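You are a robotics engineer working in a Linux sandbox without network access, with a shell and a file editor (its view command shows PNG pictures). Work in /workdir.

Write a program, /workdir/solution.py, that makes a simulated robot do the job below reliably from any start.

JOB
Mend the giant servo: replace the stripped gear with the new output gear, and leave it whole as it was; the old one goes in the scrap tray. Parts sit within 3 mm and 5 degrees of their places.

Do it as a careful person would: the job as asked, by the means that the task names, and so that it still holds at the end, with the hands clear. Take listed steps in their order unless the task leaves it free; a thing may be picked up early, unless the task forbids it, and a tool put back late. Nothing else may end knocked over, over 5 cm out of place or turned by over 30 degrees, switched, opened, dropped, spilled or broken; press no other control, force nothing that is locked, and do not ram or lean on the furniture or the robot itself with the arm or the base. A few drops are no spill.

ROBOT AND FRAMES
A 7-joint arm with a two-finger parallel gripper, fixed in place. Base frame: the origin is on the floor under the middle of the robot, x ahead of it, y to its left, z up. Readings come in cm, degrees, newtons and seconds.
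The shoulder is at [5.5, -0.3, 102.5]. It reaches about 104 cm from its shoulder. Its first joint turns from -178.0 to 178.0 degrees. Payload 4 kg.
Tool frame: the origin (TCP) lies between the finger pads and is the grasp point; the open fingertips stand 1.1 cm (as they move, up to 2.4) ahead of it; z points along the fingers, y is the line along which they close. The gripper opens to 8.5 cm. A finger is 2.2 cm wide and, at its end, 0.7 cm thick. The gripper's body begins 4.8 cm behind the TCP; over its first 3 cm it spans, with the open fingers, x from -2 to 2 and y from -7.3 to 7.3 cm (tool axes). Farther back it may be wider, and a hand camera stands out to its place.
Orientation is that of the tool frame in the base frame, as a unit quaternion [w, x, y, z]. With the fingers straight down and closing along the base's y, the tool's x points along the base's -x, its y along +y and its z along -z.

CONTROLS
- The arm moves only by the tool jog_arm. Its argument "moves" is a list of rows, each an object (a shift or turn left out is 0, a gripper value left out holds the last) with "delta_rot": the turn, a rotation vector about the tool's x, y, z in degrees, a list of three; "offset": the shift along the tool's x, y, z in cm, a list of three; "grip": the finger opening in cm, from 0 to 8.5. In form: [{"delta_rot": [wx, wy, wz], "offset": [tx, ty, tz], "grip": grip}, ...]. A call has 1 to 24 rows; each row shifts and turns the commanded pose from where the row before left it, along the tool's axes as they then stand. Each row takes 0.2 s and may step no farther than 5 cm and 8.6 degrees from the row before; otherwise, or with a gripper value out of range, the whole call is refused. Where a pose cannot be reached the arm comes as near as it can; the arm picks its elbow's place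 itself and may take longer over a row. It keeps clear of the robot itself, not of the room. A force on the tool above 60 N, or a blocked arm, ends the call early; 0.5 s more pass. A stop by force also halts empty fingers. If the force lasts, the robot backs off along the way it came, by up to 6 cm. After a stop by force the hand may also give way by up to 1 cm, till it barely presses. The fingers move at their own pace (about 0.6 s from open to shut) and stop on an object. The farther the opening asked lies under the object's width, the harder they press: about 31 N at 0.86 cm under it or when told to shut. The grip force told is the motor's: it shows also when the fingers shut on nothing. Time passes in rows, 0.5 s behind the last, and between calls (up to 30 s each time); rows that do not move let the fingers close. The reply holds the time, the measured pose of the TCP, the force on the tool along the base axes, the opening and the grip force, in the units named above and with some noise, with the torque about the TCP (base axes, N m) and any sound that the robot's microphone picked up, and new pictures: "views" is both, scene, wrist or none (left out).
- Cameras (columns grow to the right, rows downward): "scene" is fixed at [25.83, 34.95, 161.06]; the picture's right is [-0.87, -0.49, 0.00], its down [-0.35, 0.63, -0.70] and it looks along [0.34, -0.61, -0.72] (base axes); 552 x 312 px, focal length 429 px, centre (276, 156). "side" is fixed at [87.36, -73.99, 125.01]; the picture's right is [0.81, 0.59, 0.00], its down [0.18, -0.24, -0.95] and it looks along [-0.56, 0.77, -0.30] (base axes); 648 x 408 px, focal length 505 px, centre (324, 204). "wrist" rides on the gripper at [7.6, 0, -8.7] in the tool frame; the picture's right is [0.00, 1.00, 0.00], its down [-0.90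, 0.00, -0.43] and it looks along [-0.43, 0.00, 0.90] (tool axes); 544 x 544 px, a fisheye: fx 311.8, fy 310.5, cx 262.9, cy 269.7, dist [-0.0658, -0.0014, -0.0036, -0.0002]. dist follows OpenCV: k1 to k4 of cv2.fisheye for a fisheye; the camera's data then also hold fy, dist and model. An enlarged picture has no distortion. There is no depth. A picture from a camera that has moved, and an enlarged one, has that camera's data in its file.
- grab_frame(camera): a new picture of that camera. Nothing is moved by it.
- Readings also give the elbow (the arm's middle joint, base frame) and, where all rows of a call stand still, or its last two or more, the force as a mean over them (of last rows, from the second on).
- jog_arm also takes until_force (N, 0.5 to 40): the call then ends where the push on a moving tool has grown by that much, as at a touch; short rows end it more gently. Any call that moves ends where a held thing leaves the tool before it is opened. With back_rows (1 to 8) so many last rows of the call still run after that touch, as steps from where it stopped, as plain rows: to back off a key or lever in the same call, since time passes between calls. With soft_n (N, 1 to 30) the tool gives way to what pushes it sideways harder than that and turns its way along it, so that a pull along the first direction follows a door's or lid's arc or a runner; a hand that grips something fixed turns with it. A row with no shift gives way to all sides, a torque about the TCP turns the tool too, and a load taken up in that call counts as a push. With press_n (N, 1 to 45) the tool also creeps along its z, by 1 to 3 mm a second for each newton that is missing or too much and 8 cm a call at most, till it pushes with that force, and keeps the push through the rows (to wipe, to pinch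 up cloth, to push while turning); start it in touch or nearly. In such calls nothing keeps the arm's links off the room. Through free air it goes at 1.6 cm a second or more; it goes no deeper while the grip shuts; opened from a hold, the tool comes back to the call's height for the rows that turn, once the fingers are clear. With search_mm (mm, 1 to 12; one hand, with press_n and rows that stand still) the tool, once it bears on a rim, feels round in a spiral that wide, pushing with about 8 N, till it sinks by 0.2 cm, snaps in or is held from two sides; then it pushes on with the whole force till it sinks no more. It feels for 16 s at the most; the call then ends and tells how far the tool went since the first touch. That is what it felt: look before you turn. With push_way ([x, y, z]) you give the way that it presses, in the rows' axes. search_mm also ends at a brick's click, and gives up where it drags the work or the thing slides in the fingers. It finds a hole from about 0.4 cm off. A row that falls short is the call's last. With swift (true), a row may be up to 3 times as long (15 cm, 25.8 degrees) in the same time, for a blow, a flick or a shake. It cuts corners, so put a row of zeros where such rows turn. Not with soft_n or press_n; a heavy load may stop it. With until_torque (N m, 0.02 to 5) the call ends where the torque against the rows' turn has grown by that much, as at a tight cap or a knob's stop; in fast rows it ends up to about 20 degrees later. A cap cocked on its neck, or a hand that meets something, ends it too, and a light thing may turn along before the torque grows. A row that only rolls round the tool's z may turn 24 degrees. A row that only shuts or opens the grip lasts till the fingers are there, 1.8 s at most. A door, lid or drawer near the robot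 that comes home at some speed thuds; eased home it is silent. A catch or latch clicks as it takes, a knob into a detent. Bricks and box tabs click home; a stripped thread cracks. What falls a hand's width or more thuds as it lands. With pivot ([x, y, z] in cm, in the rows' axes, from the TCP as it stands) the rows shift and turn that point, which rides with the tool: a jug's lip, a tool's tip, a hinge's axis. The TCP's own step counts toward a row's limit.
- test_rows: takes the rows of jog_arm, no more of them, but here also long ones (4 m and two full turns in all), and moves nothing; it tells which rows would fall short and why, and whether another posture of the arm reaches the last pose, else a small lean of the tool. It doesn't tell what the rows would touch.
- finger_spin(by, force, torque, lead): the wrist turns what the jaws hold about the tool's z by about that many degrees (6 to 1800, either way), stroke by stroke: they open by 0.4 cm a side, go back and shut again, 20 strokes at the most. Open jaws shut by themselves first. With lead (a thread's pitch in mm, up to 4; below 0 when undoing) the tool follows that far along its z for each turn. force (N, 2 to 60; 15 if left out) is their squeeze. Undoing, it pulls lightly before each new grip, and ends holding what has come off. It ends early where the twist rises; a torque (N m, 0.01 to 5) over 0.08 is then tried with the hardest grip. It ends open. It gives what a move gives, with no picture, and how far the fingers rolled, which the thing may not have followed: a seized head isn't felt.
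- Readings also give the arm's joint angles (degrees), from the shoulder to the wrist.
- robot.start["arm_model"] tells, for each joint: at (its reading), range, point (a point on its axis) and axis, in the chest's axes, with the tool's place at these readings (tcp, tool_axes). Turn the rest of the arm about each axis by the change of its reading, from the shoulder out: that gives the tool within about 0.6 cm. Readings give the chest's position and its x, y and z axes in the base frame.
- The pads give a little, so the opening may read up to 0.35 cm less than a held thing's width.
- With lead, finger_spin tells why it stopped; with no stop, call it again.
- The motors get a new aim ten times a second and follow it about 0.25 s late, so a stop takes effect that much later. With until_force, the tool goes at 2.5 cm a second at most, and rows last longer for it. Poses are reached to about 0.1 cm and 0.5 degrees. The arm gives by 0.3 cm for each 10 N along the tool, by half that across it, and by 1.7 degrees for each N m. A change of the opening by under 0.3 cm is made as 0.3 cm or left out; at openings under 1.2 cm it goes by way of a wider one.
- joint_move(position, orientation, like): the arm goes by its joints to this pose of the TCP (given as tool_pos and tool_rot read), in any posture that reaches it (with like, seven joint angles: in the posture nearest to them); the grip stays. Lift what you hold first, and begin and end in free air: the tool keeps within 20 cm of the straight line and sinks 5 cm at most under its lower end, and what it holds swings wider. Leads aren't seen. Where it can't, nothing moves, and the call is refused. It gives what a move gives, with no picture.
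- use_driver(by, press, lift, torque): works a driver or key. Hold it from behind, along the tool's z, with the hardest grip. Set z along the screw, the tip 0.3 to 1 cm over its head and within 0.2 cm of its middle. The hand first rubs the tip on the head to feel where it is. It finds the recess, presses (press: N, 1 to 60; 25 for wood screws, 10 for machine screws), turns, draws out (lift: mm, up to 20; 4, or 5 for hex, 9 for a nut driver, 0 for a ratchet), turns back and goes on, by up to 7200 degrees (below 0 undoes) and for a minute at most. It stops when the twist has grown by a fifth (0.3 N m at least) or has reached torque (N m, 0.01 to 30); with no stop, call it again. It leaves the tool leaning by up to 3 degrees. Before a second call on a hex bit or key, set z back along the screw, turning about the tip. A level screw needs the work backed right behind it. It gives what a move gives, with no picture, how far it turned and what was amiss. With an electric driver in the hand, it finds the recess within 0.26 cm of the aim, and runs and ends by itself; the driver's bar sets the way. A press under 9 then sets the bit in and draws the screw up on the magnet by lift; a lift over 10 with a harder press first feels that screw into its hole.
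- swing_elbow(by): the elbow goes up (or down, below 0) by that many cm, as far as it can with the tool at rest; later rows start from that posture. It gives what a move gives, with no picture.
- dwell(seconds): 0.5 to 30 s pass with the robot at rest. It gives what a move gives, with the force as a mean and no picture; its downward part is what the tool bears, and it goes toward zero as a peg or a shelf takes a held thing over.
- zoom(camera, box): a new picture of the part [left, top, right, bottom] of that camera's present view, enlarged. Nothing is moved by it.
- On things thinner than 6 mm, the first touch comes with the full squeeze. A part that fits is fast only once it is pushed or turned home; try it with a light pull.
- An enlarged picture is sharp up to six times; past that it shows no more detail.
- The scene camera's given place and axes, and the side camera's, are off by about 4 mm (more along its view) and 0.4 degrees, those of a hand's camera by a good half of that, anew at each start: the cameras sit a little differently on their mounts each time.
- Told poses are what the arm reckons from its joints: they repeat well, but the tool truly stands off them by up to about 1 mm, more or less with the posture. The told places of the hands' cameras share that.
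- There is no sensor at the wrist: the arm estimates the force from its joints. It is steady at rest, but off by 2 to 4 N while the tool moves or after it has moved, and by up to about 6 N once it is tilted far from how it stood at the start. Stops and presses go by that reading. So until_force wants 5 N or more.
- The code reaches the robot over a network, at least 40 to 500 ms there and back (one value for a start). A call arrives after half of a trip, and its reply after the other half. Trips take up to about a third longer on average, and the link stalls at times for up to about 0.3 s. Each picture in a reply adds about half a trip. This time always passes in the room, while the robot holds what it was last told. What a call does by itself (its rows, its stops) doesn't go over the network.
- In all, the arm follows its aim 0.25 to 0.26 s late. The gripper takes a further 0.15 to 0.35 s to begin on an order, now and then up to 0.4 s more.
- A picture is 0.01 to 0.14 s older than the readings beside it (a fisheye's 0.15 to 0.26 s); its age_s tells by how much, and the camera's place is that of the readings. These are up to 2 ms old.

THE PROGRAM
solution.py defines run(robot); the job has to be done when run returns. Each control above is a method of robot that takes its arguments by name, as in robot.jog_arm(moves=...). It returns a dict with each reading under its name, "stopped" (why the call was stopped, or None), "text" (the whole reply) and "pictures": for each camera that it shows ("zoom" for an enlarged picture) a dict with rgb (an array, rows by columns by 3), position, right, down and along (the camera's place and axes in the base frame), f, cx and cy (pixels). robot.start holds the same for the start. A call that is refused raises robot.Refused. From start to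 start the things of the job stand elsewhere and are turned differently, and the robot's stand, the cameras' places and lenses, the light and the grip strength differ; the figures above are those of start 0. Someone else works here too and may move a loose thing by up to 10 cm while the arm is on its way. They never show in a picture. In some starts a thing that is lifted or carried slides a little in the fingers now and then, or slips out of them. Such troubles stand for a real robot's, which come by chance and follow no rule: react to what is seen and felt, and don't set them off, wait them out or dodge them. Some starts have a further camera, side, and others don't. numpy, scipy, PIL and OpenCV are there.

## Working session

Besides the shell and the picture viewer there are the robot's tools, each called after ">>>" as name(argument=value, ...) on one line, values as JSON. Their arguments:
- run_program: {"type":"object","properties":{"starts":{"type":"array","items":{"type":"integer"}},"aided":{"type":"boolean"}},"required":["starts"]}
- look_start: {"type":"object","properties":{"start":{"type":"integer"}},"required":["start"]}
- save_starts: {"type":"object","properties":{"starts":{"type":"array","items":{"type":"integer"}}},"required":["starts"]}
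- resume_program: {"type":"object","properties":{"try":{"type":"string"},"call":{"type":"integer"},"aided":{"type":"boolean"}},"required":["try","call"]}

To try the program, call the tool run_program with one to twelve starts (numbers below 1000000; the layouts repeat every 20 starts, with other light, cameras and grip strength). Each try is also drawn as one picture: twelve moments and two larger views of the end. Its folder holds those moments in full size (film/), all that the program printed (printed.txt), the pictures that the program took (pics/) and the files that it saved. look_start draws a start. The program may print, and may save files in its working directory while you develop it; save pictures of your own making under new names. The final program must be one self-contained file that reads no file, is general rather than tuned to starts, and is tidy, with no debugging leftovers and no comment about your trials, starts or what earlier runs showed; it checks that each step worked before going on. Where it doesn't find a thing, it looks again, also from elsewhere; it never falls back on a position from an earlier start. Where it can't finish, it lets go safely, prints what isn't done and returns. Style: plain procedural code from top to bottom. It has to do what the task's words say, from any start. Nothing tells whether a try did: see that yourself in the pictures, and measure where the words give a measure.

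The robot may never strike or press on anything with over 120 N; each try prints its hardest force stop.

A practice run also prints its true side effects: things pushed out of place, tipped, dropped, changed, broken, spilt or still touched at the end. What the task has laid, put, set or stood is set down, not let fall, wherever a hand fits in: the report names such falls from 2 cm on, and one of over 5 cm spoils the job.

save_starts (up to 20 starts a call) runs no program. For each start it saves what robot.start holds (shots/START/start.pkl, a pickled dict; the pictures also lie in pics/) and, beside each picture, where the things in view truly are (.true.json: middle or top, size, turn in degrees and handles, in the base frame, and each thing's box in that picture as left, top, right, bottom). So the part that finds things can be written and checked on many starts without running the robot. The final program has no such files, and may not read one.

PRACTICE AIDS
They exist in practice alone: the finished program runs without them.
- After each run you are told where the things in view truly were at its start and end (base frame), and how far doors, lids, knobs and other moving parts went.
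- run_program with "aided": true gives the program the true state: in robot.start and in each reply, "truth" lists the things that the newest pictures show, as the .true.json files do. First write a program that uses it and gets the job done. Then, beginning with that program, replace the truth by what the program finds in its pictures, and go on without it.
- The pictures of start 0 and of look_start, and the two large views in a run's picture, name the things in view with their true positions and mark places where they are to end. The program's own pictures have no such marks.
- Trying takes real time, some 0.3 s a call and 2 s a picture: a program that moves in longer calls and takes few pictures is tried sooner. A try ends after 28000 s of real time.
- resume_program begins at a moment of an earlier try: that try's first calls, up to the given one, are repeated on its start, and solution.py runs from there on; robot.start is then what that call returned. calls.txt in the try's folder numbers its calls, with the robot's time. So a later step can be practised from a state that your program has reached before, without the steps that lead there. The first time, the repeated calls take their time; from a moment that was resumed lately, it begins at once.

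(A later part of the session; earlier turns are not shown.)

View /workdir/dev/s.png

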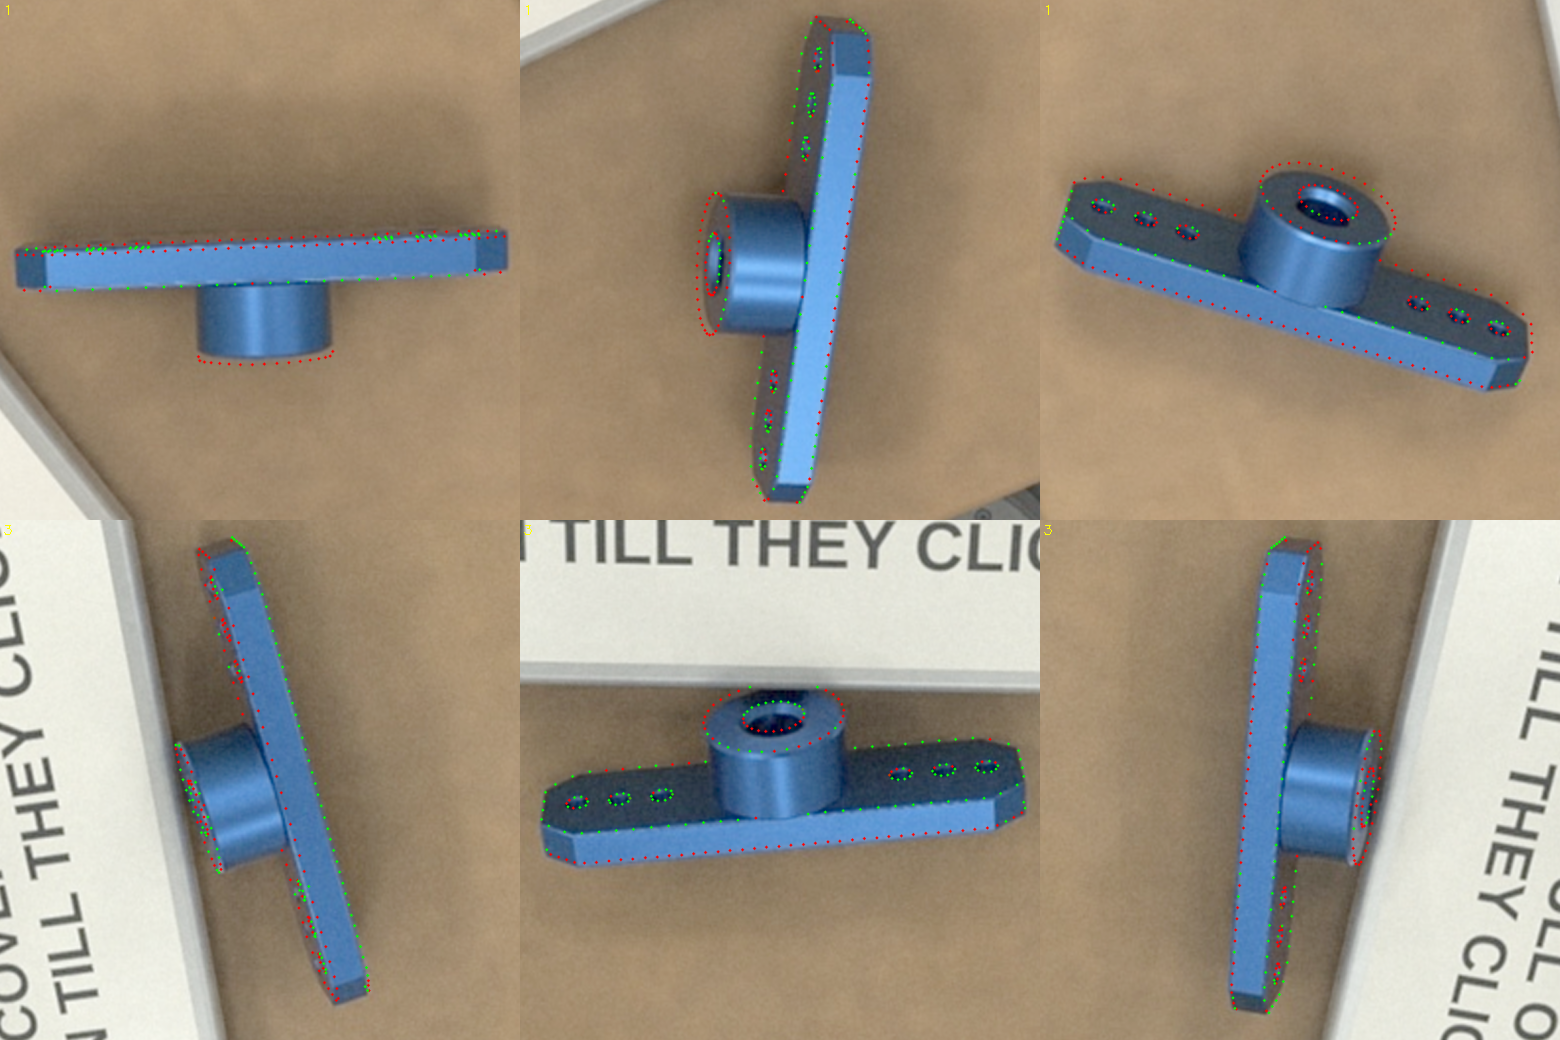

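```bash
cd /workdir && wc -l src/*.py && cat src/00_head.py src/10_geometry.py src/20_shapes.py src/30_fit.py
```

```text
   11 src/00_head.py
  135 src/10_geometry.py
  135 src/20_shapes.py
  137 src/30_fit.py
  197 src/40_search.py
  130 src/50_motion.py
  211 src/60_looking.py
  204 src/70_planning.py
  159 src/80_handling.py
  134 src/90_job.py
 1453 total
"""Mend the giant servo: take off its arm and cover, scrap the stripped gear, fit the new one and close it again.

Lengths are in cm and angles in degrees. A pose is a 4 x 4 matrix, in the base frame unless said otherwise.
"""
from itertools import product

import cv2
import numpy as np
from numpy.linalg import inv, norm
from scipy.optimize import least_squares
from scipy.spatial.transform import Rotation
# ---------------------------------------------------------------- geometry

UP = np.array([0.0, 0.0, 1.0])


def pose(p=(0, 0, 0), R=np.eye(3)):
    X = np.eye(4)
    X[:3, :3], X[:3, 3] = R, p
    return X


def turn(axis, degrees):
    """Rotation about "x", "y", "z" or a unit vector."""
    if isinstance(axis, str):
        axis = np.eye(3)["xyz".index(axis)]
    return cv2.Rodrigues(np.radians(degrees) * np.asarray(axis, float))[0]


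def twist(v):
    """Pose from a shift in cm and a rotation vector in degrees."""
    return pose(v[:3], cv2.Rodrigues(np.radians(v[3:6]))[0])


def rotvec(R):
    return Rotation.from_matrix(R).as_rotvec(degrees=True)


def apply(X, P):
    return np.asarray(P, float) @ X[:3, :3].T + X[:3, 3]


def unit(v):
    return v / (norm(v, axis=-1, keepdims=True) + 1e-12)


def wrap(degrees):
    return (degrees + 180) % 360 - 180


def heading(v):
    return np.degrees(np.arctan2(v[1], v[0]))


def between(a, b):
    return np.degrees(np.arccos(np.clip(unit(a) @ unit(b), -1, 1)))


def tilt_of(X):
    return between(X[:3, 2], UP)


def apart(X, Y):
    """The distance and the angle between two poses."""
    return norm(X[:3, 3] - Y[:3, 3]), norm(rotvec(X[:3, :3].T @ Y[:3, :3]))


def raised(X, height):
    return pose(height * UP) @ X


def backed(T, distance):
    return T @ pose([0, 0, -distance])


def levelled(X):
    return pose(X[:3, 3], turn("z", heading(X[:3, 0])))


def ramp(x, low, high):
    return np.clip((x - low) / (high - low), 0, 1)


def box(x, y, z):
    """A solid is a row per face (outward normal, offset) and a list of corners."""
    faces = [[-1, 0, 0, -x[0]], [1, 0, 0, x[1]], [0, -1, 0, -y[0]], [0, 1, 0, y[1]], [0, 0, -1, -z[0]], [0, 0, 1, z[1]]]
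    return np.array(faces, float), np.array([[a, b, c] for a in x for b in y for c in z], float)


def cylinder(x, y, radius, z):
    a = np.arange(16) * np.pi / 8
    faces = [[c, s, 0, c * x + s * y + radius * 0.985] for c, s in zip(np.cos(a), np.sin(a))]
    corners = [[x + radius * c, y + radius * s, h] for c, s in zip(np.cos(a), np.sin(a)) for h in z]
    return np.array(faces + [[0, 0, -1, -z[0]], [0, 0, 1, z[1]]]), np.array(corners)


def placed(solids, X):
    out = []
    for faces, corners in solids:
        normals = faces[:, :3] @ X[:3, :3].T
        out.append((np.c_[normals, faces[:, 3] + normals @ X[:3, 3]], apply(X, corners)))
    return out


def in_sight(P, eye, solids):
    """Which of the points no solid hides from the eye."""
    seen = np.ones(len(P), bool)
    for faces, _ in solids:
        rate = (eye - P) @ faces[:, :3].T
        room = faces[:, 3] - 0.03 - P @ faces[:, :3].T
        t = room / np.where(np.abs(rate) < 1e-9, 1e-9, rate)
        enter = np.where(rate <= -1e-9, t, 0).max(1)
        leave = np.where(rate > -1e-9, t, 1).min(1)
        seen &= enter >= leave
    return seen


def clearance(P, solids):
    """About how far the nearest of the points stays outside the solids."""
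    return min((P @ faces[:, :3].T - faces[:, 3]).max(1).min() for faces, _ in solids)


def line(a, b, step):
    """Edge samples: a row per point (place, direction)."""
    a, b = np.array(a, float), np.array(b, float)
    n = max(1, int(round(norm(b - a) / step)))
    return np.c_[a + np.outer((np.arange(n) + 0.5) / n, b - a), np.tile(unit(b - a), (n, 1))]


def outline(corners, z, step):
    return np.vstack([line([*a, z], [*b, z], step) for a, b in zip(corners, np.roll(corners, -1, 0))])


def oblong(x, y, z, step):
    return outline([[x[0], y[0]], [x[1], y[0]], [x[1], y[1]], [x[0], y[1]]], z, step)


def ring(x, y, radius, z, n):
    a = np.arange(n) * 2 * np.pi / n
    return np.c_[x + radius * np.cos(a), y + radius * np.sin(a), np.full(n, z), -np.sin(a), np.cos(a), np.zeros(n)]


def patch(x, y, z, n=(5, 3, 1)):
    """A grid of points in a block."""
    axes = [np.linspace(np.min(r), np.max(r), k) if np.ndim(r) else [r] for r, k in zip((x, y, z), n)]
    return np.stack(np.meshgrid(*axes), -1).reshape(-1, 3).astype(float)
# ---------------------------------------------------------------- the things of the job
# The servo's frame lies on the bench under the middle of the cover, x toward the output shaft.
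# A loose part's frame lies in the middle of its underside, x along its length.
# A shape has edges to be found in pictures, the play by which the true edges may lie off them, and solids.

SHAFT, SHAFT_TOP, COVER_TOP, BAR_TOP, TRAY_FLOOR = 1.6, 8.95, 8.05, 9.4, 0.4

BASE = dict(
    edges=np.vstack([oblong((-6.165, 6.165), (-7.57, 3.965), 0.53, 0.45), oblong((-5.8, 5.8), (-7.31, -3.7), 0.6, 0.4),
                     *[ring(x, y, 0.425, 0.8, 14) for x in (-5.3, 5.3) for y in (-2.7, 3.1)],
                     oblong((-2.58, 2.58), (-2.69, 2.69), 2.12, 0.35), oblong((-4.31, 4.31), (-1.5, 1.5), 4.47, 0.35),
                     oblong((-3.38, 3.38), (-1.7, 1.7), 4.9, 0.35), ring(SHAFT, 0, 0.22, SHAFT_TOP, 12)]),
    solids=[box((-6.2, 6.2), (-7.6, 4), (-3, 0.55)), box((-3.4, 3.4), (-1.7, 1.7), (0.5, 4.9)),
            box((-2.58, 2.58), (-2.69, 2.69), (0.5, 2.12)), box((-4.31, 4.31), (-1.5, 1.5), (4, 4.47)),
            box((-3.1, 1.1), (-1.2, 1.2), (4.9, 6.3)), box((-2.4, 0.3), (-0.5, 0.5), (4.9, 7.4)),
            cylinder(SHAFT, 0, 0.3, (4.9, SHAFT_TOP))], play=0.015)

COVER = dict(
    edges=np.vstack([*[oblong((-3.39, 3.39), (-1.695, 1.695), z, step) for z, step in ((3.05, 0.2), (0, 0.3))],
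                     *[line((x, y, 0), (x, y, 3.05), 0.3) for x in (-3.39, 3.39) for y in (-1.695, 1.695)]]),
    solids=[box((-3.39, 3.39), (-1.695, 1.695), (0, 3.05))], play=0.045)
LETTER_STEMS = (-2.757, -2.41, -2.19, -2.035, -1.715, -1.25, -1.033, -0.873)
COVER_IN_DETAIL = dict(COVER, edges=np.vstack(
    [COVER["edges"], ring(SHAFT, 0, 0.395, 3.05, 30), oblong((-3.2, 3.2), (-1.5, 1.5), 0, 0.3),
     *[line((x + side, -0.08, 3.05), (x + side, 0.17, 3.05), 0.08) for x in LETTER_STEMS for side in (-0.043, 0.043)]]))

BAR = [(2.8, 0.4), (2.4, 0.7), (-2.4, 0.7), (-2.8, 0.4), (-2.8, -0.4), (-2.4, -0.7), (2.4, -0.7), (2.8, -0.4)]
ARM = dict(
    edges=np.vstack([outline(BAR, 1.3, 0.14), outline(BAR, 0.9, 0.3), ring(0, 0, 0.8, 0, 36), ring(0, 0, 0.35, 0, 24),
                     *[line((x, -0.35, 1.3), (x, 0.35, 1.3), 0.07) for x in (-2.8, 2.8)],
                     *[ring(x, 0, 0.128, z, 10) for x in (-2.4, -1.9, -1.4, 1.4, 1.9, 2.4) for z in (0.9, 1.3)]]),
    solids=[box((-2.4, 2.4), (-0.7, 0.7), (0.9, 1.3)), box((-2.8, 2.8), (-0.4, 0.4), (0.9, 1.3)),
            cylinder(0, 0, 0.8, (0, 0.9))], play=0.02)

HUB = np.vstack([ring(0, 0, 0.66, 1.4, 48), ring(0, 0, 0.328, 1.4, 36), ring(0, 0, 0.7, 0.5, 16), ring(0, 0, 0.328, 0, 36)])
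GEAR = dict(edges=np.vstack([HUB, ring(0, 0, 1.27, 0.5, 48), ring(0, 0, 1.27, 0, 48)]),
            solids=[cylinder(0, 0, 1.27, (0, 0.5)), cylinder(0, 0, 0.68, (0.5, 1.4))], play=0.02)
TEETH = [turn("z", 10 * k + a)[:2, 0] * r for k in range(36)
         for r, a in ((1.206, -3.45), (1.325, -1.4), (1.325, 1.4), (1.206, 3.45))]
GEAR_IN_DETAIL = dict(GEAR, edges=np.vstack([HUB, outline(TEETH, 0.5, 1), outline(TEETH, 0, 1)]))

TRAY = dict(
    edges=np.vstack([oblong((-r, r), (-r, r), 1.95, 0.4) for r in (3.65, 3.95)]),
    solids=[box((-3.95, 3.95), (-3.95, 3.95), (0, TRAY_FLOOR)),
            *[box(*sides, (0, 1.95)) for wall in ((-3.95, -3.65), (3.65, 3.95))
              for sides in ((wall, (-3.95, 3.95)), ((-3.95, 3.95), wall))]])

# Points on the blue bar, the dark cover, the pale plate and the wood round it.
SERVO_MARKS = [patch((SHAFT - 0.3, SHAFT + 0.3), (-2.3, 2.3), BAR_TOP, (2, 7, 1)),
               patch((-2.9, 0), (-1.2, 1.2), COVER_TOP, (4, 2, 1)),
               oblong((-5.6, 5.6), (-7.0, 3.4), 0.6, 1.4)[:, :3],
               oblong((-7.0, 7.0), (-8.4, 4.8), 0.0, 1.6)[:, :3]]


def joined(pieces):
    """One shape out of (shape, pose) pairs."""
    return dict(edges=np.vstack([np.c_[apply(X, shape["edges"][:, :3]), shape["edges"][:, 3:] @ X[:3, :3].T]
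                                 for shape, X in pieces]),
                solids=[solid for shape, X in pieces for solid in placed(shape["solids"], X)], play=0.015)


def fingertips(gap):
    """How far the fingertips stand ahead of the TCP."""
    return np.sqrt(5.7 ** 2 - (gap / 2 - 0.5) ** 2) - 3.278


def hand_solids(gap):
    """Pads, fingers, links and body of the gripper in the tool's frame."""
    tip, g = fingertips(gap), gap / 2
    solids = [box((-3, 3), (-4, 4), (-16, -7))]
    for side in (-1, 1):
        for x, y, z in [(1.12, (g, g + 0.75), (tip - 3.8, tip)), (0.8, (g + 0.7, g + 1.5), (tip - 3.8, tip - 0.2)),
                        (1.4, (g + 0.2, g + 2.8), (-4.8, tip - 3.9)), (1.4, (g + 2, 5.2 + g / 2), (-4.8, -3.2)),
                        (2, (min(g, 2), 7.3), (-9, -4.8))]:
            solids.append(box((-x, x), sorted((side * y[0], side * y[1])), z))
    return solids


CAMERA_AND_WRIST = [box((3, 10.5), (-2, 2), (-14, -7.8)), cylinder(0, 0, 4.7, (-30, -10))]


def corners_of(solids):
    return np.vstack([corners for _, corners in solids])


def middle_of(shape):
    corners = corners_of(shape["solids"])
    return (corners.min(0) + corners.max(0)) / 2


def turns(yaws, pitches=(0,), rolls=(0,)):
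    return [turn("z", yaw) @ turn("y", pitch) @ turn("x", roll) for yaw, pitch, roll in product(yaws, pitches, rolls)]


# shape, detail: the rough and the detailed shape; turns: the ways it may lie; alike: other poses that look the same
# in the rough; period: the turn after which it looks the same in detail; tips, width: where the fingertips take it
# and how wide it is there; sides: other ways to take it (point, closing line, width); mouth: the height in it that first
# meets the servo when it is put on; sure: the share of its edges that leaves no doubt that it is seen.
ANY_GEAR = dict(
    shape=GEAR, detail=GEAR_IN_DETAIL, radius=1.4, period=10, tips=(0, 0.73), width=1.35, mouth=0,
    sides=[(0.25 * UP, turn("z", spin)[0], 2.55) for spin in range(0, 180, 10)] + [(0.7 * UP, UP, 1.4)],
    turns=turns([0], (0, 180)) + turns(range(0, 360, 15), range(15, 180, 15)),
    alike=[flip @ pose(R=turn("z", spin)) for flip in (pose(), pose([0, 0, 0.5], turn("x", 180))) for spin in (0, 2.5, 5, 7.5)])
THINGS = {
    "new gear": dict(ANY_GEAR, tint="brass", fill=0.6, sure=0.72),
    "old gear": dict(ANY_GEAR, tint="dull", fill=0.45, sure=0.6),
    "arm": dict(
        shape=ARM, detail=ARM, radius=2.9, period=180, tips=(-1.6, 0.38), width=1.4, mouth=0,
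        tint="blue", fill=0.6, sure=0.7,
        sides=[((0, 0, 1.1), (1, 0, 0), 5.6), ((0, 0, 0.3), (1, 0, 0), 1.6), ((0, 0, 0.4), (0, 1, 0), 1.6), (0.65 * UP, UP, 1.3)]
        + [((x, 0, 1.1), (0, 1, 0), 1.4) for x in (-2.1, 2.1)],
        turns=turns(range(0, 180, 10), range(-72, 73, 12), (0, 50, 100, 180, -100, -50)),
        alike=[pose(), pose([0, 0, 2.2], turn("x", 180))]),
    "cover": dict(
        shape=COVER, detail=COVER_IN_DETAIL, radius=3.9, period=360, tips=(0, 1.0), width=3.4, mouth=2.1,
        tint="dark", fill=0.75, sure=0.76,
        sides=[(1.5 * UP, (1, 0, 0), 6.8)]
        + [((x, 0, 1.5), across, width) for x in (0, -2, 2) for across, width in (((0, 1, 0), 3.4), (UP, 3.05))],
        turns=turns(range(0, 180, 10), range(-75, 91, 15), np.arange(-67.5, 91, 22.5)),
        alike=[pose([0, 0, 1.525], turn("z", yaw) @ turn("x", roll)) @ pose([0, 0, -1.525])
               for yaw in (0, 180) for roll in (0, 90, 180, 270)]),
    "tray": dict(
        shape=TRAY, radius=5.5, period=90, tint="brass", sure=0.55, turns=turns(range(0, 90, 5)))}


def solids_of(name, X):
    return placed(THINGS[name]["shape"]["solids"], X)


def underside(name, X):
    return corners_of(solids_of(name, X))[:, 2].min()


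def centre_of(name, X):
    return apply(X, middle_of(THINGS[name]["shape"]))
# ---------------------------------------------------------------- pictures and edge fitting

def told_camera(pic):
    return pose(pic["position"], np.c_[pic["right"], pic["down"], pic["along"]])


def project(pic, Q):
    """Pixels of points given in the camera's frame."""
    x, y, z = Q[..., 0], Q[..., 1], Q[..., 2]
    if pic.get("model") == "fisheye":
        r = np.hypot(x, y) + 1e-9
        a = np.arctan2(r, z)
        s = a * np.polyval([*pic["dist"][::-1], 1], a * a) / r
    else:
        s = 1 / np.maximum(z, 0.01)
    return np.stack([pic["cx"] + pic["f"] * s * x, pic["cy"] + pic.get("fy", pic["f"]) * s * y], -1) - 0.5


def in_frame(pic, uv, margin=2):
    h, w = pic["rgb"].shape[:2]
    inside = (uv[..., 0] > margin) & (uv[..., 0] < w - 1 - margin) & (uv[..., 1] > margin) & (uv[..., 1] < h - 1 - margin)
    if pic.get("model") == "fisheye":
        inside &= np.hypot(uv[..., 0] - pic["cx"], uv[..., 1] - pic["cy"]) < 0.93 * pic["f"]
    return inside


def sample(image, uv):
    uv = uv.astype(np.float32)
    return cv2.remap(image, uv[..., 0], uv[..., 1], cv2.INTER_LINEAR, borderMode=cv2.BORDER_CONSTANT)


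def slopes(pic, blur=1.0):
    """Brightness slopes of the three colours along the columns and the rows."""
    if ("slopes", blur) not in pic:
        level = cv2.GaussianBlur(np.log(pic["rgb"].astype(np.float32) + 25), (0, 0), blur)
        pic["slopes", blur] = [cv2.Sobel(level, cv2.CV_32F, *d) * blur / 8 for d in ((1, 0), (0, 1))]
    return pic["slopes", blur]


def edges_in_view(pic, shape, M):
    """Pixels and normals of the shape's edge samples, M being its pose in the camera's frame."""
    E = shape["edges"]
    Q = apply(M, E[:, :3])
    uv = project(pic, Q)
    along = project(pic, Q + 0.01 * E[:, 3:] @ M[:3, :3].T) - uv
    scale = pic["f"] / norm(Q, axis=1)
    seen = in_frame(pic, uv) & (norm(along, axis=1) > 0.002 * scale)
    seen &= in_sight(E[:, :3], inv(M)[:3, 3], shape["solids"]) & in_sight(Q, np.zeros(3), pic["blockers"])
    return seen, uv[seen], unit(along[seen]) @ [[0, 1], [-1, 0]], np.median(scale)


def match_edges(pic, shape, M, reach):
    """For each visible edge sample: the nearest clear edge in the picture, within reach (cm)."""
    seen, uv, normal, scale = edges_in_view(pic, shape, M)
    if not seen.any():
        return seen, uv, normal, np.zeros(0), np.zeros(0), scale
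    width = max(2.0, reach * scale)
    steps = np.linspace(-width, width, 2 * int(min(width * 1.5, 25)) + 1)
    gx, gy = (sample(g, uv[:, None] + steps[:, None] * normal[:, None]) for g in slopes(pic))
    nx, ny = normal[:, 0, None, None], normal[:, 1, None, None]
    across = norm(gx * nx + gy * ny, axis=2)
    clear = np.maximum(across - norm(gx * ny - gy * nx, axis=2) - 0.008, 0)
    strength = (clear / (clear + 0.04))[:, 1:-1]
    left, mid, right = across[:, :-2], across[:, 1:-1], across[:, 2:]
    merit = strength * ((mid >= left) & (mid > right)) * np.exp(-(steps[1:-1] / width) ** 2 * 1.5)
    i, k = np.arange(len(uv)), merit.argmax(1)
    shift = 0.5 * (right - left)[i, k] / np.maximum((2 * mid - left - right)[i, k], 1e-6)
    offset = steps[1:-1][k] + np.clip(shift, -0.5, 0.5) * (steps[1] - steps[0])
    return seen, uv + offset[:, None] * normal, normal, offset, strength[i, k] * (merit[i, k] > 0), scale


def fit_edges(pics, shape, place, spread, reaches):
    """Fit the numbers x so that the shape, at place(x) in each camera's frame, lies on the pictures' edges.

    spread tells how far each number may stray from 0. Returns x, the share of the edges found, and the fit's merit."""
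    x, spread = np.zeros(len(spread)), np.array(spread, float)
    for reach in reaches:
        found = [match_edges(pic, shape, M, reach) for pic, M in zip(pics, place(x))]

        def misses(x):
            return np.concatenate([((project(pic, apply(M, shape["edges"][f[0], :3])) - f[1]) * f[2]).sum(1)
                                   for pic, M, f in zip(pics, place(x), found)])
        strength = np.concatenate([f[4] for f in found])
        if len(strength) < 12:
            return x, 0.0, -np.inf
        slack = np.concatenate([np.full(len(f[4]), max(0.6, 0.25 * reach * f[5])) for f in found])
        miss = misses(x)
        J = np.stack([(misses(x + 0.01 * e) - miss) / 0.01 for e in np.eye(len(x))], 1)
        step = np.zeros(len(x))
        for _ in range(4):
            w = strength / (slack ** 2 + (miss + J @ step) ** 2) / 4
            step = -np.linalg.solve(J.T @ (J * w[:, None]) + np.diag(spread ** -2), J.T @ (w * miss) + x / spread ** 2)
        x = x + step
    found = [match_edges(pic, shape, M, 2 * shape["play"]) for pic, M in zip(pics, place(x))]
    near, exact = (np.concatenate([ramp(f[4], 0.05, 0.35) * (np.abs(f[3]) < max(1.0, play * f[5])) for f in found])
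                   for play in (shape["play"], 0.015))
    count = max(len(near), 0.15 * len(pics) * len(shape["edges"]))
    return x, near.sum() / count, (near + exact).sum() - 0.6 * count


def likeliest(pics, shape, guesses, reach, count):
    """The few guessed poses at which most of the shape's edges have an edge of the pictures close by."""
    thin = dict(shape, edges=shape["edges"][::1 + len(shape["edges"]) // 150])

    def share(pic, X):
        _, _, _, offset, strength, scale = match_edges(pic, thin, inv(pic["camera"]) @ X, reach)
        hits = strength * np.exp(-(offset / max(1.5, 0.6 * reach * scale)) ** 2)
        return hits.sum() / max(len(hits), 0.15 * len(thin["edges"]))

    return sorted(guesses, key=lambda X: -sum(share(pic, X) for pic in pics))[:count]


def settle(pics, shape, guesses, spread, reach):
    """Fit each guess to the pictures' edges. Returns the different outcomes (pose, share found), the best first.

    Each picture after the first may shift a little, for the errors of the arm's readings."""
    fits, outcomes = [], []
    for X in guesses:
        views = [inv(pic["camera"]) @ X for pic in pics]

        def place(x):
            own = twist(x)
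            return [pose([*shift, 0]) @ M @ own for shift, M in zip(np.r_[0, 0, x[6:]].reshape(-1, 2), views)]

        x, share, merit = fit_edges(pics, shape, place, spread + [0.06, 0.06] * (len(pics) - 1), np.geomspace(reach, 0.04, 6))
        fits.append((merit, X @ twist(x), share))
    for _, X, share in sorted(fits, key=lambda fit: -fit[0]):
        if all(norm(X[:3, 3] - Y[:3, 3]) > 0.25 or between(X[:3, 2], Y[:3, 2]) > 8 or between(X[:3, 0], Y[:3, 0]) > 15
               for Y, _ in outcomes):
            outcomes.append((X, share))
    return outcomes


def around(X, **steps):
    """Poses near X: each keyword (x, y, z, rx, ry, rz) lists shifts or turns in X's own frame."""
    axes = [steps.get(name, [0]) for name in ("x", "y", "z", "rx", "ry", "rz")]
    return [X @ twist(np.array(v, float)) for v in product(*axes)]
```

```bash
cd /workdir && cat src/40_search.py src/50_motion.py
```

```text
# ---------------------------------------------------------------- searching pictures

def pixels(pic, P):
    """Pixels of points of the room, and which of them the picture shows."""
    Q = apply(inv(pic["camera"]), P.reshape(-1, 3))
    uv = project(pic, Q)
    shown = in_frame(pic, uv) & (Q[:, 2] > 0)
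    return uv.reshape(*P.shape[:-1], 2), shown.reshape(P.shape[:-1])


def level_grid(centre, half, step):
    """A square grid of points at the height of its centre; rows run along y."""
    span = np.arange(-half, half + step / 2, step)
    return np.stack([*np.meshgrid(span, span), np.zeros((len(span),) * 2)], -1) + centre


def log_colours(pic):
    return np.log(cv2.GaussianBlur(pic["rgb"], (0, 0), 0.8).astype(np.float32) + 8)


def search_servo(pic, bench):
    """Likeliest pose of the closed servo, by its blue bar, dark cover and pale plate on the wood, and a score."""
    level = log_colours(pic)
    grid = level_grid([30, 0, bench + BAR_TOP], 85, 0.4)
    uv, shown = pixels(pic, grid)
    blue = sample(level[..., 2] - level[..., 0], uv)
    standout = (cv2.GaussianBlur(blue, (0, 0), 1) - cv2.GaussianBlur(blue, (0, 0), 7)) * shown
    bars = grid.reshape(-1, 3)[np.argsort(-standout, axis=None)[:900]]
    best = 0.0, None
    for yaw in range(0, 360, 6):
        R = turn("z", yaw)
        origins = bars - R @ [SHAFT, 0, BAR_TOP]
        bar, cover, plate, wood = (sample(level, pixels(pic, origins[:, None] + marks @ R.T)[0]) for marks in SERVO_MARKS)
        white = np.median(plate, axis=1, keepdims=True)
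        bar, cover, plate, wood = (c - white for c in (bar, cover, plate, wood))
        score = (ramp(bar[..., 2] - bar[..., 0], 0.2, 0.7).mean(1)
                 * (ramp(-cover[..., 1], 0.2, 0.6) * ramp(-np.ptp(cover, axis=2), -0.5, -0.25)).mean(1)
                 * (ramp(plate[..., 1], -0.9, -0.4) * ramp(-np.ptp(plate, axis=2), -0.35, -0.15)).mean(1) ** 2
                 * ramp(wood[..., 0] - wood[..., 2], 0.15, 0.4).mean(1) ** 2)
        if score.max() > best[0]:
            best = score.max(), pose(origins[score.argmax()], R)
    return best[1], best[0]


def wood_colour(pic, servo):
    uv, shown = pixels(pic, apply(servo, oblong((-7.5, 7.5), (-9, 5.3), 0, 0.5)[None, :, :3]))
    return np.median(sample(log_colours(pic), uv)[shown], axis=0)


def top_view(pic, grid, tint):
    """How well each point of a level grid matches a colour (told against the bench's wood), and whether it is seen."""
    uv, shown = pixels(pic, grid)
    red, green, blue = np.moveaxis(sample(log_colours(pic), uv) - pic["wood"], 2, 0)
    warm, gold = red - green, green - blue
    olive = 0.75 * gold - warm
    match = dict(
        wood=ramp(-abs(olive), -0.11, -0.06) * ramp(-abs(gold), -0.2, -0.12) * ramp(green, -0.9, -0.6),
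        brass=np.maximum(ramp(gold, 0.15, 0.4), ramp(green, 0.5, 0.7) * ramp(gold, -0.2, -0.1)) * ramp(warm, -0.45, -0.3),
        dull=ramp(olive, 0.025, 0.07) * ramp(-abs(gold), -0.35, -0.2) * ramp(warm, -0.35, -0.2) * ramp(-green, -0.15, 0.1),
        blue=ramp(-warm - gold, 0.9, 1.3),
        dark=np.maximum(ramp(-warm - gold, 0.2, 0.4) * ramp(-green, -0.5, -0.2), 0.55 * ramp(-green, 0.4, 0.7))
        * ramp(warm + gold, -1.2, -0.9))[tint]
    shown[shown] = in_sight(apply(inv(pic["camera"]), grid[shown]), np.zeros(3), pic["blockers"])
    return (match * shown).astype(np.float32), shown


def shadow(solids, eye, grid):
    """The cells of a level grid that the solids hide from the eye."""
    origin, step = grid[0, 0], grid[0, 1, 0] - grid[0, 0, 0]
    mask = np.zeros(grid.shape[:2], np.float32)
    for _, corners in solids:
        cast = eye + (corners - eye) * ((origin[2] - eye[2]) / np.minimum(corners[:, 2:] - eye[2], -0.5))
        cv2.fillConvexPoly(mask, cv2.convexHull((16 * (cast - origin)[:, :2] / step).astype(np.int32)), 1, shift=4)
    return mask


def likely_places(pics, name, grid, odds):
    """Points of a grid, the likeliest first, at which the pictures show a patch of a thing's colour and size."""
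    match, shown = np.sum([top_view(pic, grid, THINGS[name]["tint"]) for pic in pics], axis=0)
    match /= np.maximum(shown, 1.5)
    size = np.sqrt(np.prod(np.ptp(corners_of(THINGS[name]["shape"]["solids"]), axis=0)[:2])) / (grid[0, 1, 0] - grid[0, 0, 0])
    spot = cv2.GaussianBlur(match, (0, 0), 0.3 * size) - cv2.GaussianBlur(match, (0, 0), 0.9 * size)
    peaks = (spot == cv2.dilate(spot, np.ones((int(size), int(size))))) & (spot * odds > 0.015)
    return grid[peaks][np.argsort(-(spot * odds)[peaks])]


def spins(name, X):
    """X and, for a gear, the same with its teeth in between."""
    return [X @ A for A in THINGS[name]["alike"] if A[2, 2] > 0.9 and A[0, 0] > 0.9]


def refine(pics, name, guesses, spread, reach):
    """Poses of a thing, from guesses by way of its rough and its detailed shape, each with the share of its edges found."""
    thing = THINGS[name]
    tips = np.linspace(-35, 35, 5) / thing["radius"]
    rough = settle(pics, thing["shape"], guesses, spread, reach)
    guesses = [Y for X, share in rough[:3] if share >= 0.6 * rough[0][1]
               for Y in likeliest(pics, thing["shape"], around(X, rx=tips, ry=tips), 0.15, 3)]
    rough = settle(pics, thing["shape"], guesses, spread, 0.15)
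    guesses = [X @ A for X, share in rough[:2] if share >= 0.6 * rough[0][1] for A in thing["alike"]]
    return [settle(pics, thing["detail"], around(X, rx=[-2, 2], ry=[-2, 2]) + [X], spread, 0.08)[0]
            for X, _ in settle(pics, thing["detail"], guesses, spread, 0.12)[:3]]


def filled(pics, name, X):
    """How much of a thing's outline shows its colour."""
    thing, total = THINGS[name], np.zeros(3)
    window = level_grid(centre_of(name, X), 1.5 * thing["radius"], thing["radius"] / 60)
    for pic in pics:
        match, shown = top_view(pic, window, thing["tint"])
        mask = shadow(solids_of(name, X), pic["camera"][:3, 3], window)
        total += (match * mask).sum(), (shown * mask).sum(), mask.sum()
    return total[0] / max(total[1], 0.4 * total[2], 1)


def silhouettes(pics, name, centre, ways, rises, leeway):
    """For each way to be turned: the pose near a centre whose outline best bounds the thing's colour. The best comes first."""
    thing, step = THINGS[name], THINGS[name]["radius"] / 16
    margin, middle = int(leeway / step), middle_of(thing["shape"])
    window, evidence, found = level_grid(centre, 24 * step, step), [], []
    for rise in rises:
        views = [top_view(pic, level_grid(centre + rise * UP, (24 + margin) * step, step), thing["tint"]) for pic in pics]
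        level = np.dstack([match - np.float32(0.5) * shown for match, shown in views])
        evidence.append(level - np.float32(0.8) * cv2.GaussianBlur(level, (0, 0), 2.5).reshape(level.shape))
    for R in ways:
        X = pose(centre - R @ middle, R)
        solids = solids_of(name, X)
        masks = np.dstack([shadow(solids, pic["camera"][:3, 3], window) for pic in pics])
        lowest = min(pics[0]["bench"] - 0.35 - underside(name, X), max(rises))
        (score, (i, j)), rise = max((cv2.minMaxLoc(cv2.matchTemplate(level, masks, cv2.TM_CCORR))[1::2], rise)
                                    for level, rise in zip(evidence, rises) if rise >= lowest)
        found.append((score, pose([step * (i - margin), step * (j - margin), rise]) @ X))
    return [X for _, X in sorted(found, key=lambda f: -f[0])]


def credit(pics, name, fits):
    """Of fits (pose, share), the best, its share lessened if the thing's colour is lacking or it has no room there."""
    def doubt(X):
        points = apply(inv(pics[0]["camera"]) @ X, THINGS[name]["shape"]["edges"][:, :3])
        sunk = max(pics[0]["bench"] - underside(name, X), -clearance(points, pics[0]["blockers"]))
        return 0.5 * ramp(THINGS[name]["fill"] - filled(pics, name, X), 0, 0.3) + 0.3 * ramp(sunk, 0.3, 0.7)

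    return max([(X, share - doubt(X)) for X, share in fits], key=lambda fit: fit[1])


def recognise_tray(pics, centre):
    """Pose of the tray near a centre, and how sure that is. Its edges are rounded, so it goes by its colour alone."""
    X = silhouettes(pics, "tray", centre, THINGS["tray"]["turns"], [0], 3.5)[0]
    return X, filled(pics, "tray", X) ** 2


def diverse(name, poses, count):
    """The first few of the poses that are turned unlike each other."""
    chosen = []
    for X in poses:
        if len(chosen) < count and all(between(X[:3, 2], Y[:3, 2]) > 25
                                       or ("gear" not in name and abs(X[:3, 0] @ Y[:3, 0]) < 0.93) for Y in chosen):
            chosen.append(X)
    return chosen


def recognise(pics, name, near):
    """Pose of a part that lies any way up near a point, from pictures of several sides; and how sure that is."""
    ways, radius = THINGS[name]["turns"], THINGS[name]["radius"]
    centre = centre_of(name, silhouettes(pics, name, near, ways[::len(ways) // 40 + 1], np.arange(-2.5, 2.6, 0.5), 2.5)[0])
    guesses = [X for point in ([centre, near] if norm((centre - near)[:2]) > radius / 4 else [centre])
               for X in diverse(name, silhouettes(pics, name, point, ways, np.arange(-1.2, 1.3, 0.4), radius / 3), 8)]
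    nudges = [-5, 0, 5]
    guesses = [silhouettes(pics, name, centre_of(name, X),
                           [turn("z", yaw) @ Y[:3, :3] for yaw in nudges for Y in around(X, rx=tips, ry=tips)],
                           [-0.25, 0, 0.25], radius / 4)[0] for X in guesses for tips in ([0], nudges)]
    return credit(pics, name, refine(pics, name, guesses, [0.4, 0.4, 0.4, 6, 6, 6], 0.1 + radius / 16))


def track(pic, name, X):
    """Pose of a part that should be at X or close by, and how sure that is."""
    thing, spread = THINGS[name], [0.3, 0.3, 0.3, 3, 3, 3]
    fits = settle([pic], thing["detail"], spins(name, X), spread, 0.2)[:1]
    if fits[0][1] < thing["sure"]:
        shifts = np.arange(-0.6, 0.7, 0.2)
        guesses = [pose([x, y, 0]) @ Y for x, y in product(shifts, shifts) for Y in around(X, rz=[-5, 0, 5])]
        guesses = [Z for Y in likeliest([pic], thing["shape"], guesses, 0.15, 3) for Z in spins(name, Y)]
        fits += [(Y, share - 0.03) for Y, share in settle([pic], thing["detail"], guesses, spread, 0.15)[:1]]
    return credit([pic], name, fits)


def in_fingers(pic, name, X, tool):
    """Pose of a held thing that may have slid or swung between the pads since it was at X, and the share found."""
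    thing, spread = THINGS[name], [0.3, 0.3, 0.3, 4, 4, 4]
    near = settle([pic], thing["detail"], spins(name, X), spread, 0.15)[0]
    if near[1] > 0.72:
        return near
    pads = tool @ pose([0, 0, 2])
    slides = around(pads, x=np.arange(-1.25, 1.3, 0.25), z=np.arange(-0.75, 1.3, 0.25), ry=range(-24, 25, 6))
    guesses = likeliest([pic], thing["shape"], [S @ inv(pads) @ X for S in slides], 0.15, 12)
    far = max(refine([pic], name, guesses, spread, 0.2), key=lambda fit: fit[1])
    return far if far[1] > near[1] + 0.03 else near
# ---------------------------------------------------------------- moving the arm

DOWN = np.diag([1.0, -1.0, -1.0])
STILL = {"offset": [0, 0, 0]}
TRAVEL_HEIGHT, HOVER = 14.5, 4.5


def tool_pose(job):
    w, x, y, z = job["reading"]["tool_rot"]
    return pose(job["reading"]["tool_pos"], Rotation.from_quat([x, y, z, w]).as_matrix())


def bearing(job, point):
    return heading(point - job["shoulder"])


def posture(job, T):
    """What a pose asks of the arm with its elbow up: its stretch, the lean of its upper arm, its wrist's roll, bend and turn."""
    upper, fore, hand = job["links"]
    wrist = backed(T, hand)[:3, 3] - job["shoulder"]
    stretch, side = norm(wrist), unit(np.cross(UP, wrist))
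    sag = np.arccos(np.clip((stretch ** 2 + fore ** 2 - upper ** 2) / (2 * stretch * fore), -1, 1))
    forearm = turn(side, np.degrees(sag)) @ unit(wrist) * fore
    lean, hinge = heading([(wrist - forearm)[2], (wrist - forearm) @ np.cross(side, UP)]), np.cross(forearm, T[:3, 2])
    return stretch, lean, between(hinge, side), between(forearm, T[:3, 2]), heading([-hinge @ T[:3, 1], hinge @ T[:3, 0]])


def within_reach(job, T):
    stretch, lean, roll, bend, _ = posture(job, T)
    return 30 < stretch < sum(job["links"][:2]) - 1.2 and lean > 8 and roll < 100 and 20 < bend < 113


def aimed(job, point, R, distance=0.0):
    """The tool pointing at a point from a distance, turned as R but leaning as far as the arm's reach demands."""
    axis = unit(np.cross(point - job["shoulder"], UP))
    for lean in sorted(range(-30, 60, 2), key=abs):
        T = backed(pose(point, turn(axis, lean) @ R), distance)
        if within_reach(job, T):
            return T
    return backed(pose(point, R), distance)


def lose(job):
    """Note that the held thing has left the fingers, and where."""
    job["lost"].add(job["held"])
    job["at"][job["held"]] = tool_pose(job) @ job["in_hand"]
    job["held"] = None


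def jog(job, rows, **options):
    """Run rows, note what they did to the held thing, and tell whether they ran to their end."""
    for first in range(0, len(rows), 24):
        reply = job["reading"] = job["robot"].jog_arm(moves=rows[first:first + 24], **options)
        job["clicked"] |= any(line.startswith("heard") and ("snap" in line or "click" in line)
                              for line in reply["text"].splitlines())
        if job["held"] and "left the tool" in (reply["stopped"] or ""):
            job["reading"] = job["robot"].dwell(seconds=1.0)
        if job["held"] and job["reading"]["finger_gap"] < 0.5 * job["width"]:
            lose(job)
            return False
        if reply["stopped"]:
            return False
    return True


def path(job, T, step):
    """Poses along the straight way to T, turning the way round that keeps the last joint in its range."""
    P = tool_pose(job)
    joint = job["reading"]["joint angles"][6]
    swing = wrap(heading(T[:3, 1]) - heading(P[:3, 1]))
    needed = (wrap(bearing(job, T[:3, 3]) - bearing(job, P[:3, 3]))
              + posture(job, T)[-1] - joint - wrap(posture(job, P)[-1] - joint))
    swing += 360 * round((needed - swing) / 360)
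    tilt = np.r_[0, 0, 0, rotvec((turn("z", swing) @ P[:3, :3]).T @ T[:3, :3])]
    shift = T[:3, 3] - P[:3, 3]
    n = int(max(1, np.ceil(norm(shift) / step), np.ceil((abs(swing) + norm(tilt)) / 7)))
    return [pose(P[:3, 3] + k * shift, turn("z", k * swing) @ P[:3, :3]) @ twist(k * tilt) for k in np.linspace(0, 1, n + 1)]


def follow(job, poses, **options):
    """Go from the first pose, where the tool is, through the others, and come to rest."""
    rows = []
    for A, B in zip(poses, poses[1:]):
        n = int(np.max(apart(A, B) / np.array([4.5, 8]))) + 1
        spin = np.r_[0, 0, 0, rotvec(A[:3, :3].T @ B[:3, :3]) / n]
        rows += [{"offset": ((B - A)[:3, 3] @ (A @ twist(i * spin))[:3, :3] / n).tolist(), "delta_rot": spin[3:].tolist()}
                 for i in range(n)]
    return jog(job, rows + [STILL] * 2, **options)


def move(job, T, step=4.0, **options):
    return follow(job, path(job, T, step), **options)


def touch(job, T):
    """Go slowly toward a pose and tell whether something was met on the way."""
    return not move(job, T, 0.22, until_force=6)


def set_fingers(job, opening):
    opening = float(min(opening, 8.5))
    if abs(job["reading"]["finger_gap"] - opening) > 0.15:
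        jog(job, [{"grip": opening}, STILL])


def untwist(job, T):
    """If the upper arm leans backward or the elbow stands out sideways, go to a pose in free air in a better posture."""
    _, lean, swivel = job["reading"]["joint angles"][:3]
    if lean < 0 or abs(swivel) > 50:
        x, y, z, w = Rotation.from_matrix(T[:3, :3]).as_quat()
        like = [bearing(job, T[:3, 3]), 30, 0, 50, 0, 100, posture(job, T)[-1]]
        try:
            job["reading"] = job["robot"].joint_move(position=T[:3, 3].tolist(), orientation=[w, x, y, z], like=like)
        except job["robot"].Refused:
            job["reading"] = job["robot"].swing_elbow(by=20)


def travel(job, T, opening=None):
    """Go to a pose over the things on the bench, with the fingers set on the way, and tell whether it was reached."""
    P = tool_pose(job)
    if norm((T - P)[:2, 3]) > 1.5 or apart(P, T)[1] > 12:
        way = path(job, T, 2.5 if job["held"] else 4.0)
        levels = carrying_levels(job, way) if job["held"] else [max(X[2, 3], job["bench"] + TRAVEL_HEIGHT) for X in way]
        if not follow(job, [P] + [aimed(job, np.r_[X[:2, 3], z], X[:3, :3]) for X, z in zip(way, levels)]):
            return False
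    if opening is not None:
        set_fingers(job, opening)
    if np.any(apart(tool_pose(job), T) > np.array([0.3, 2])) and not move(job, T, 0.5, until_force=12):
        return False
    return np.all(apart(tool_pose(job), T) < np.array([1.5, 5]))
```

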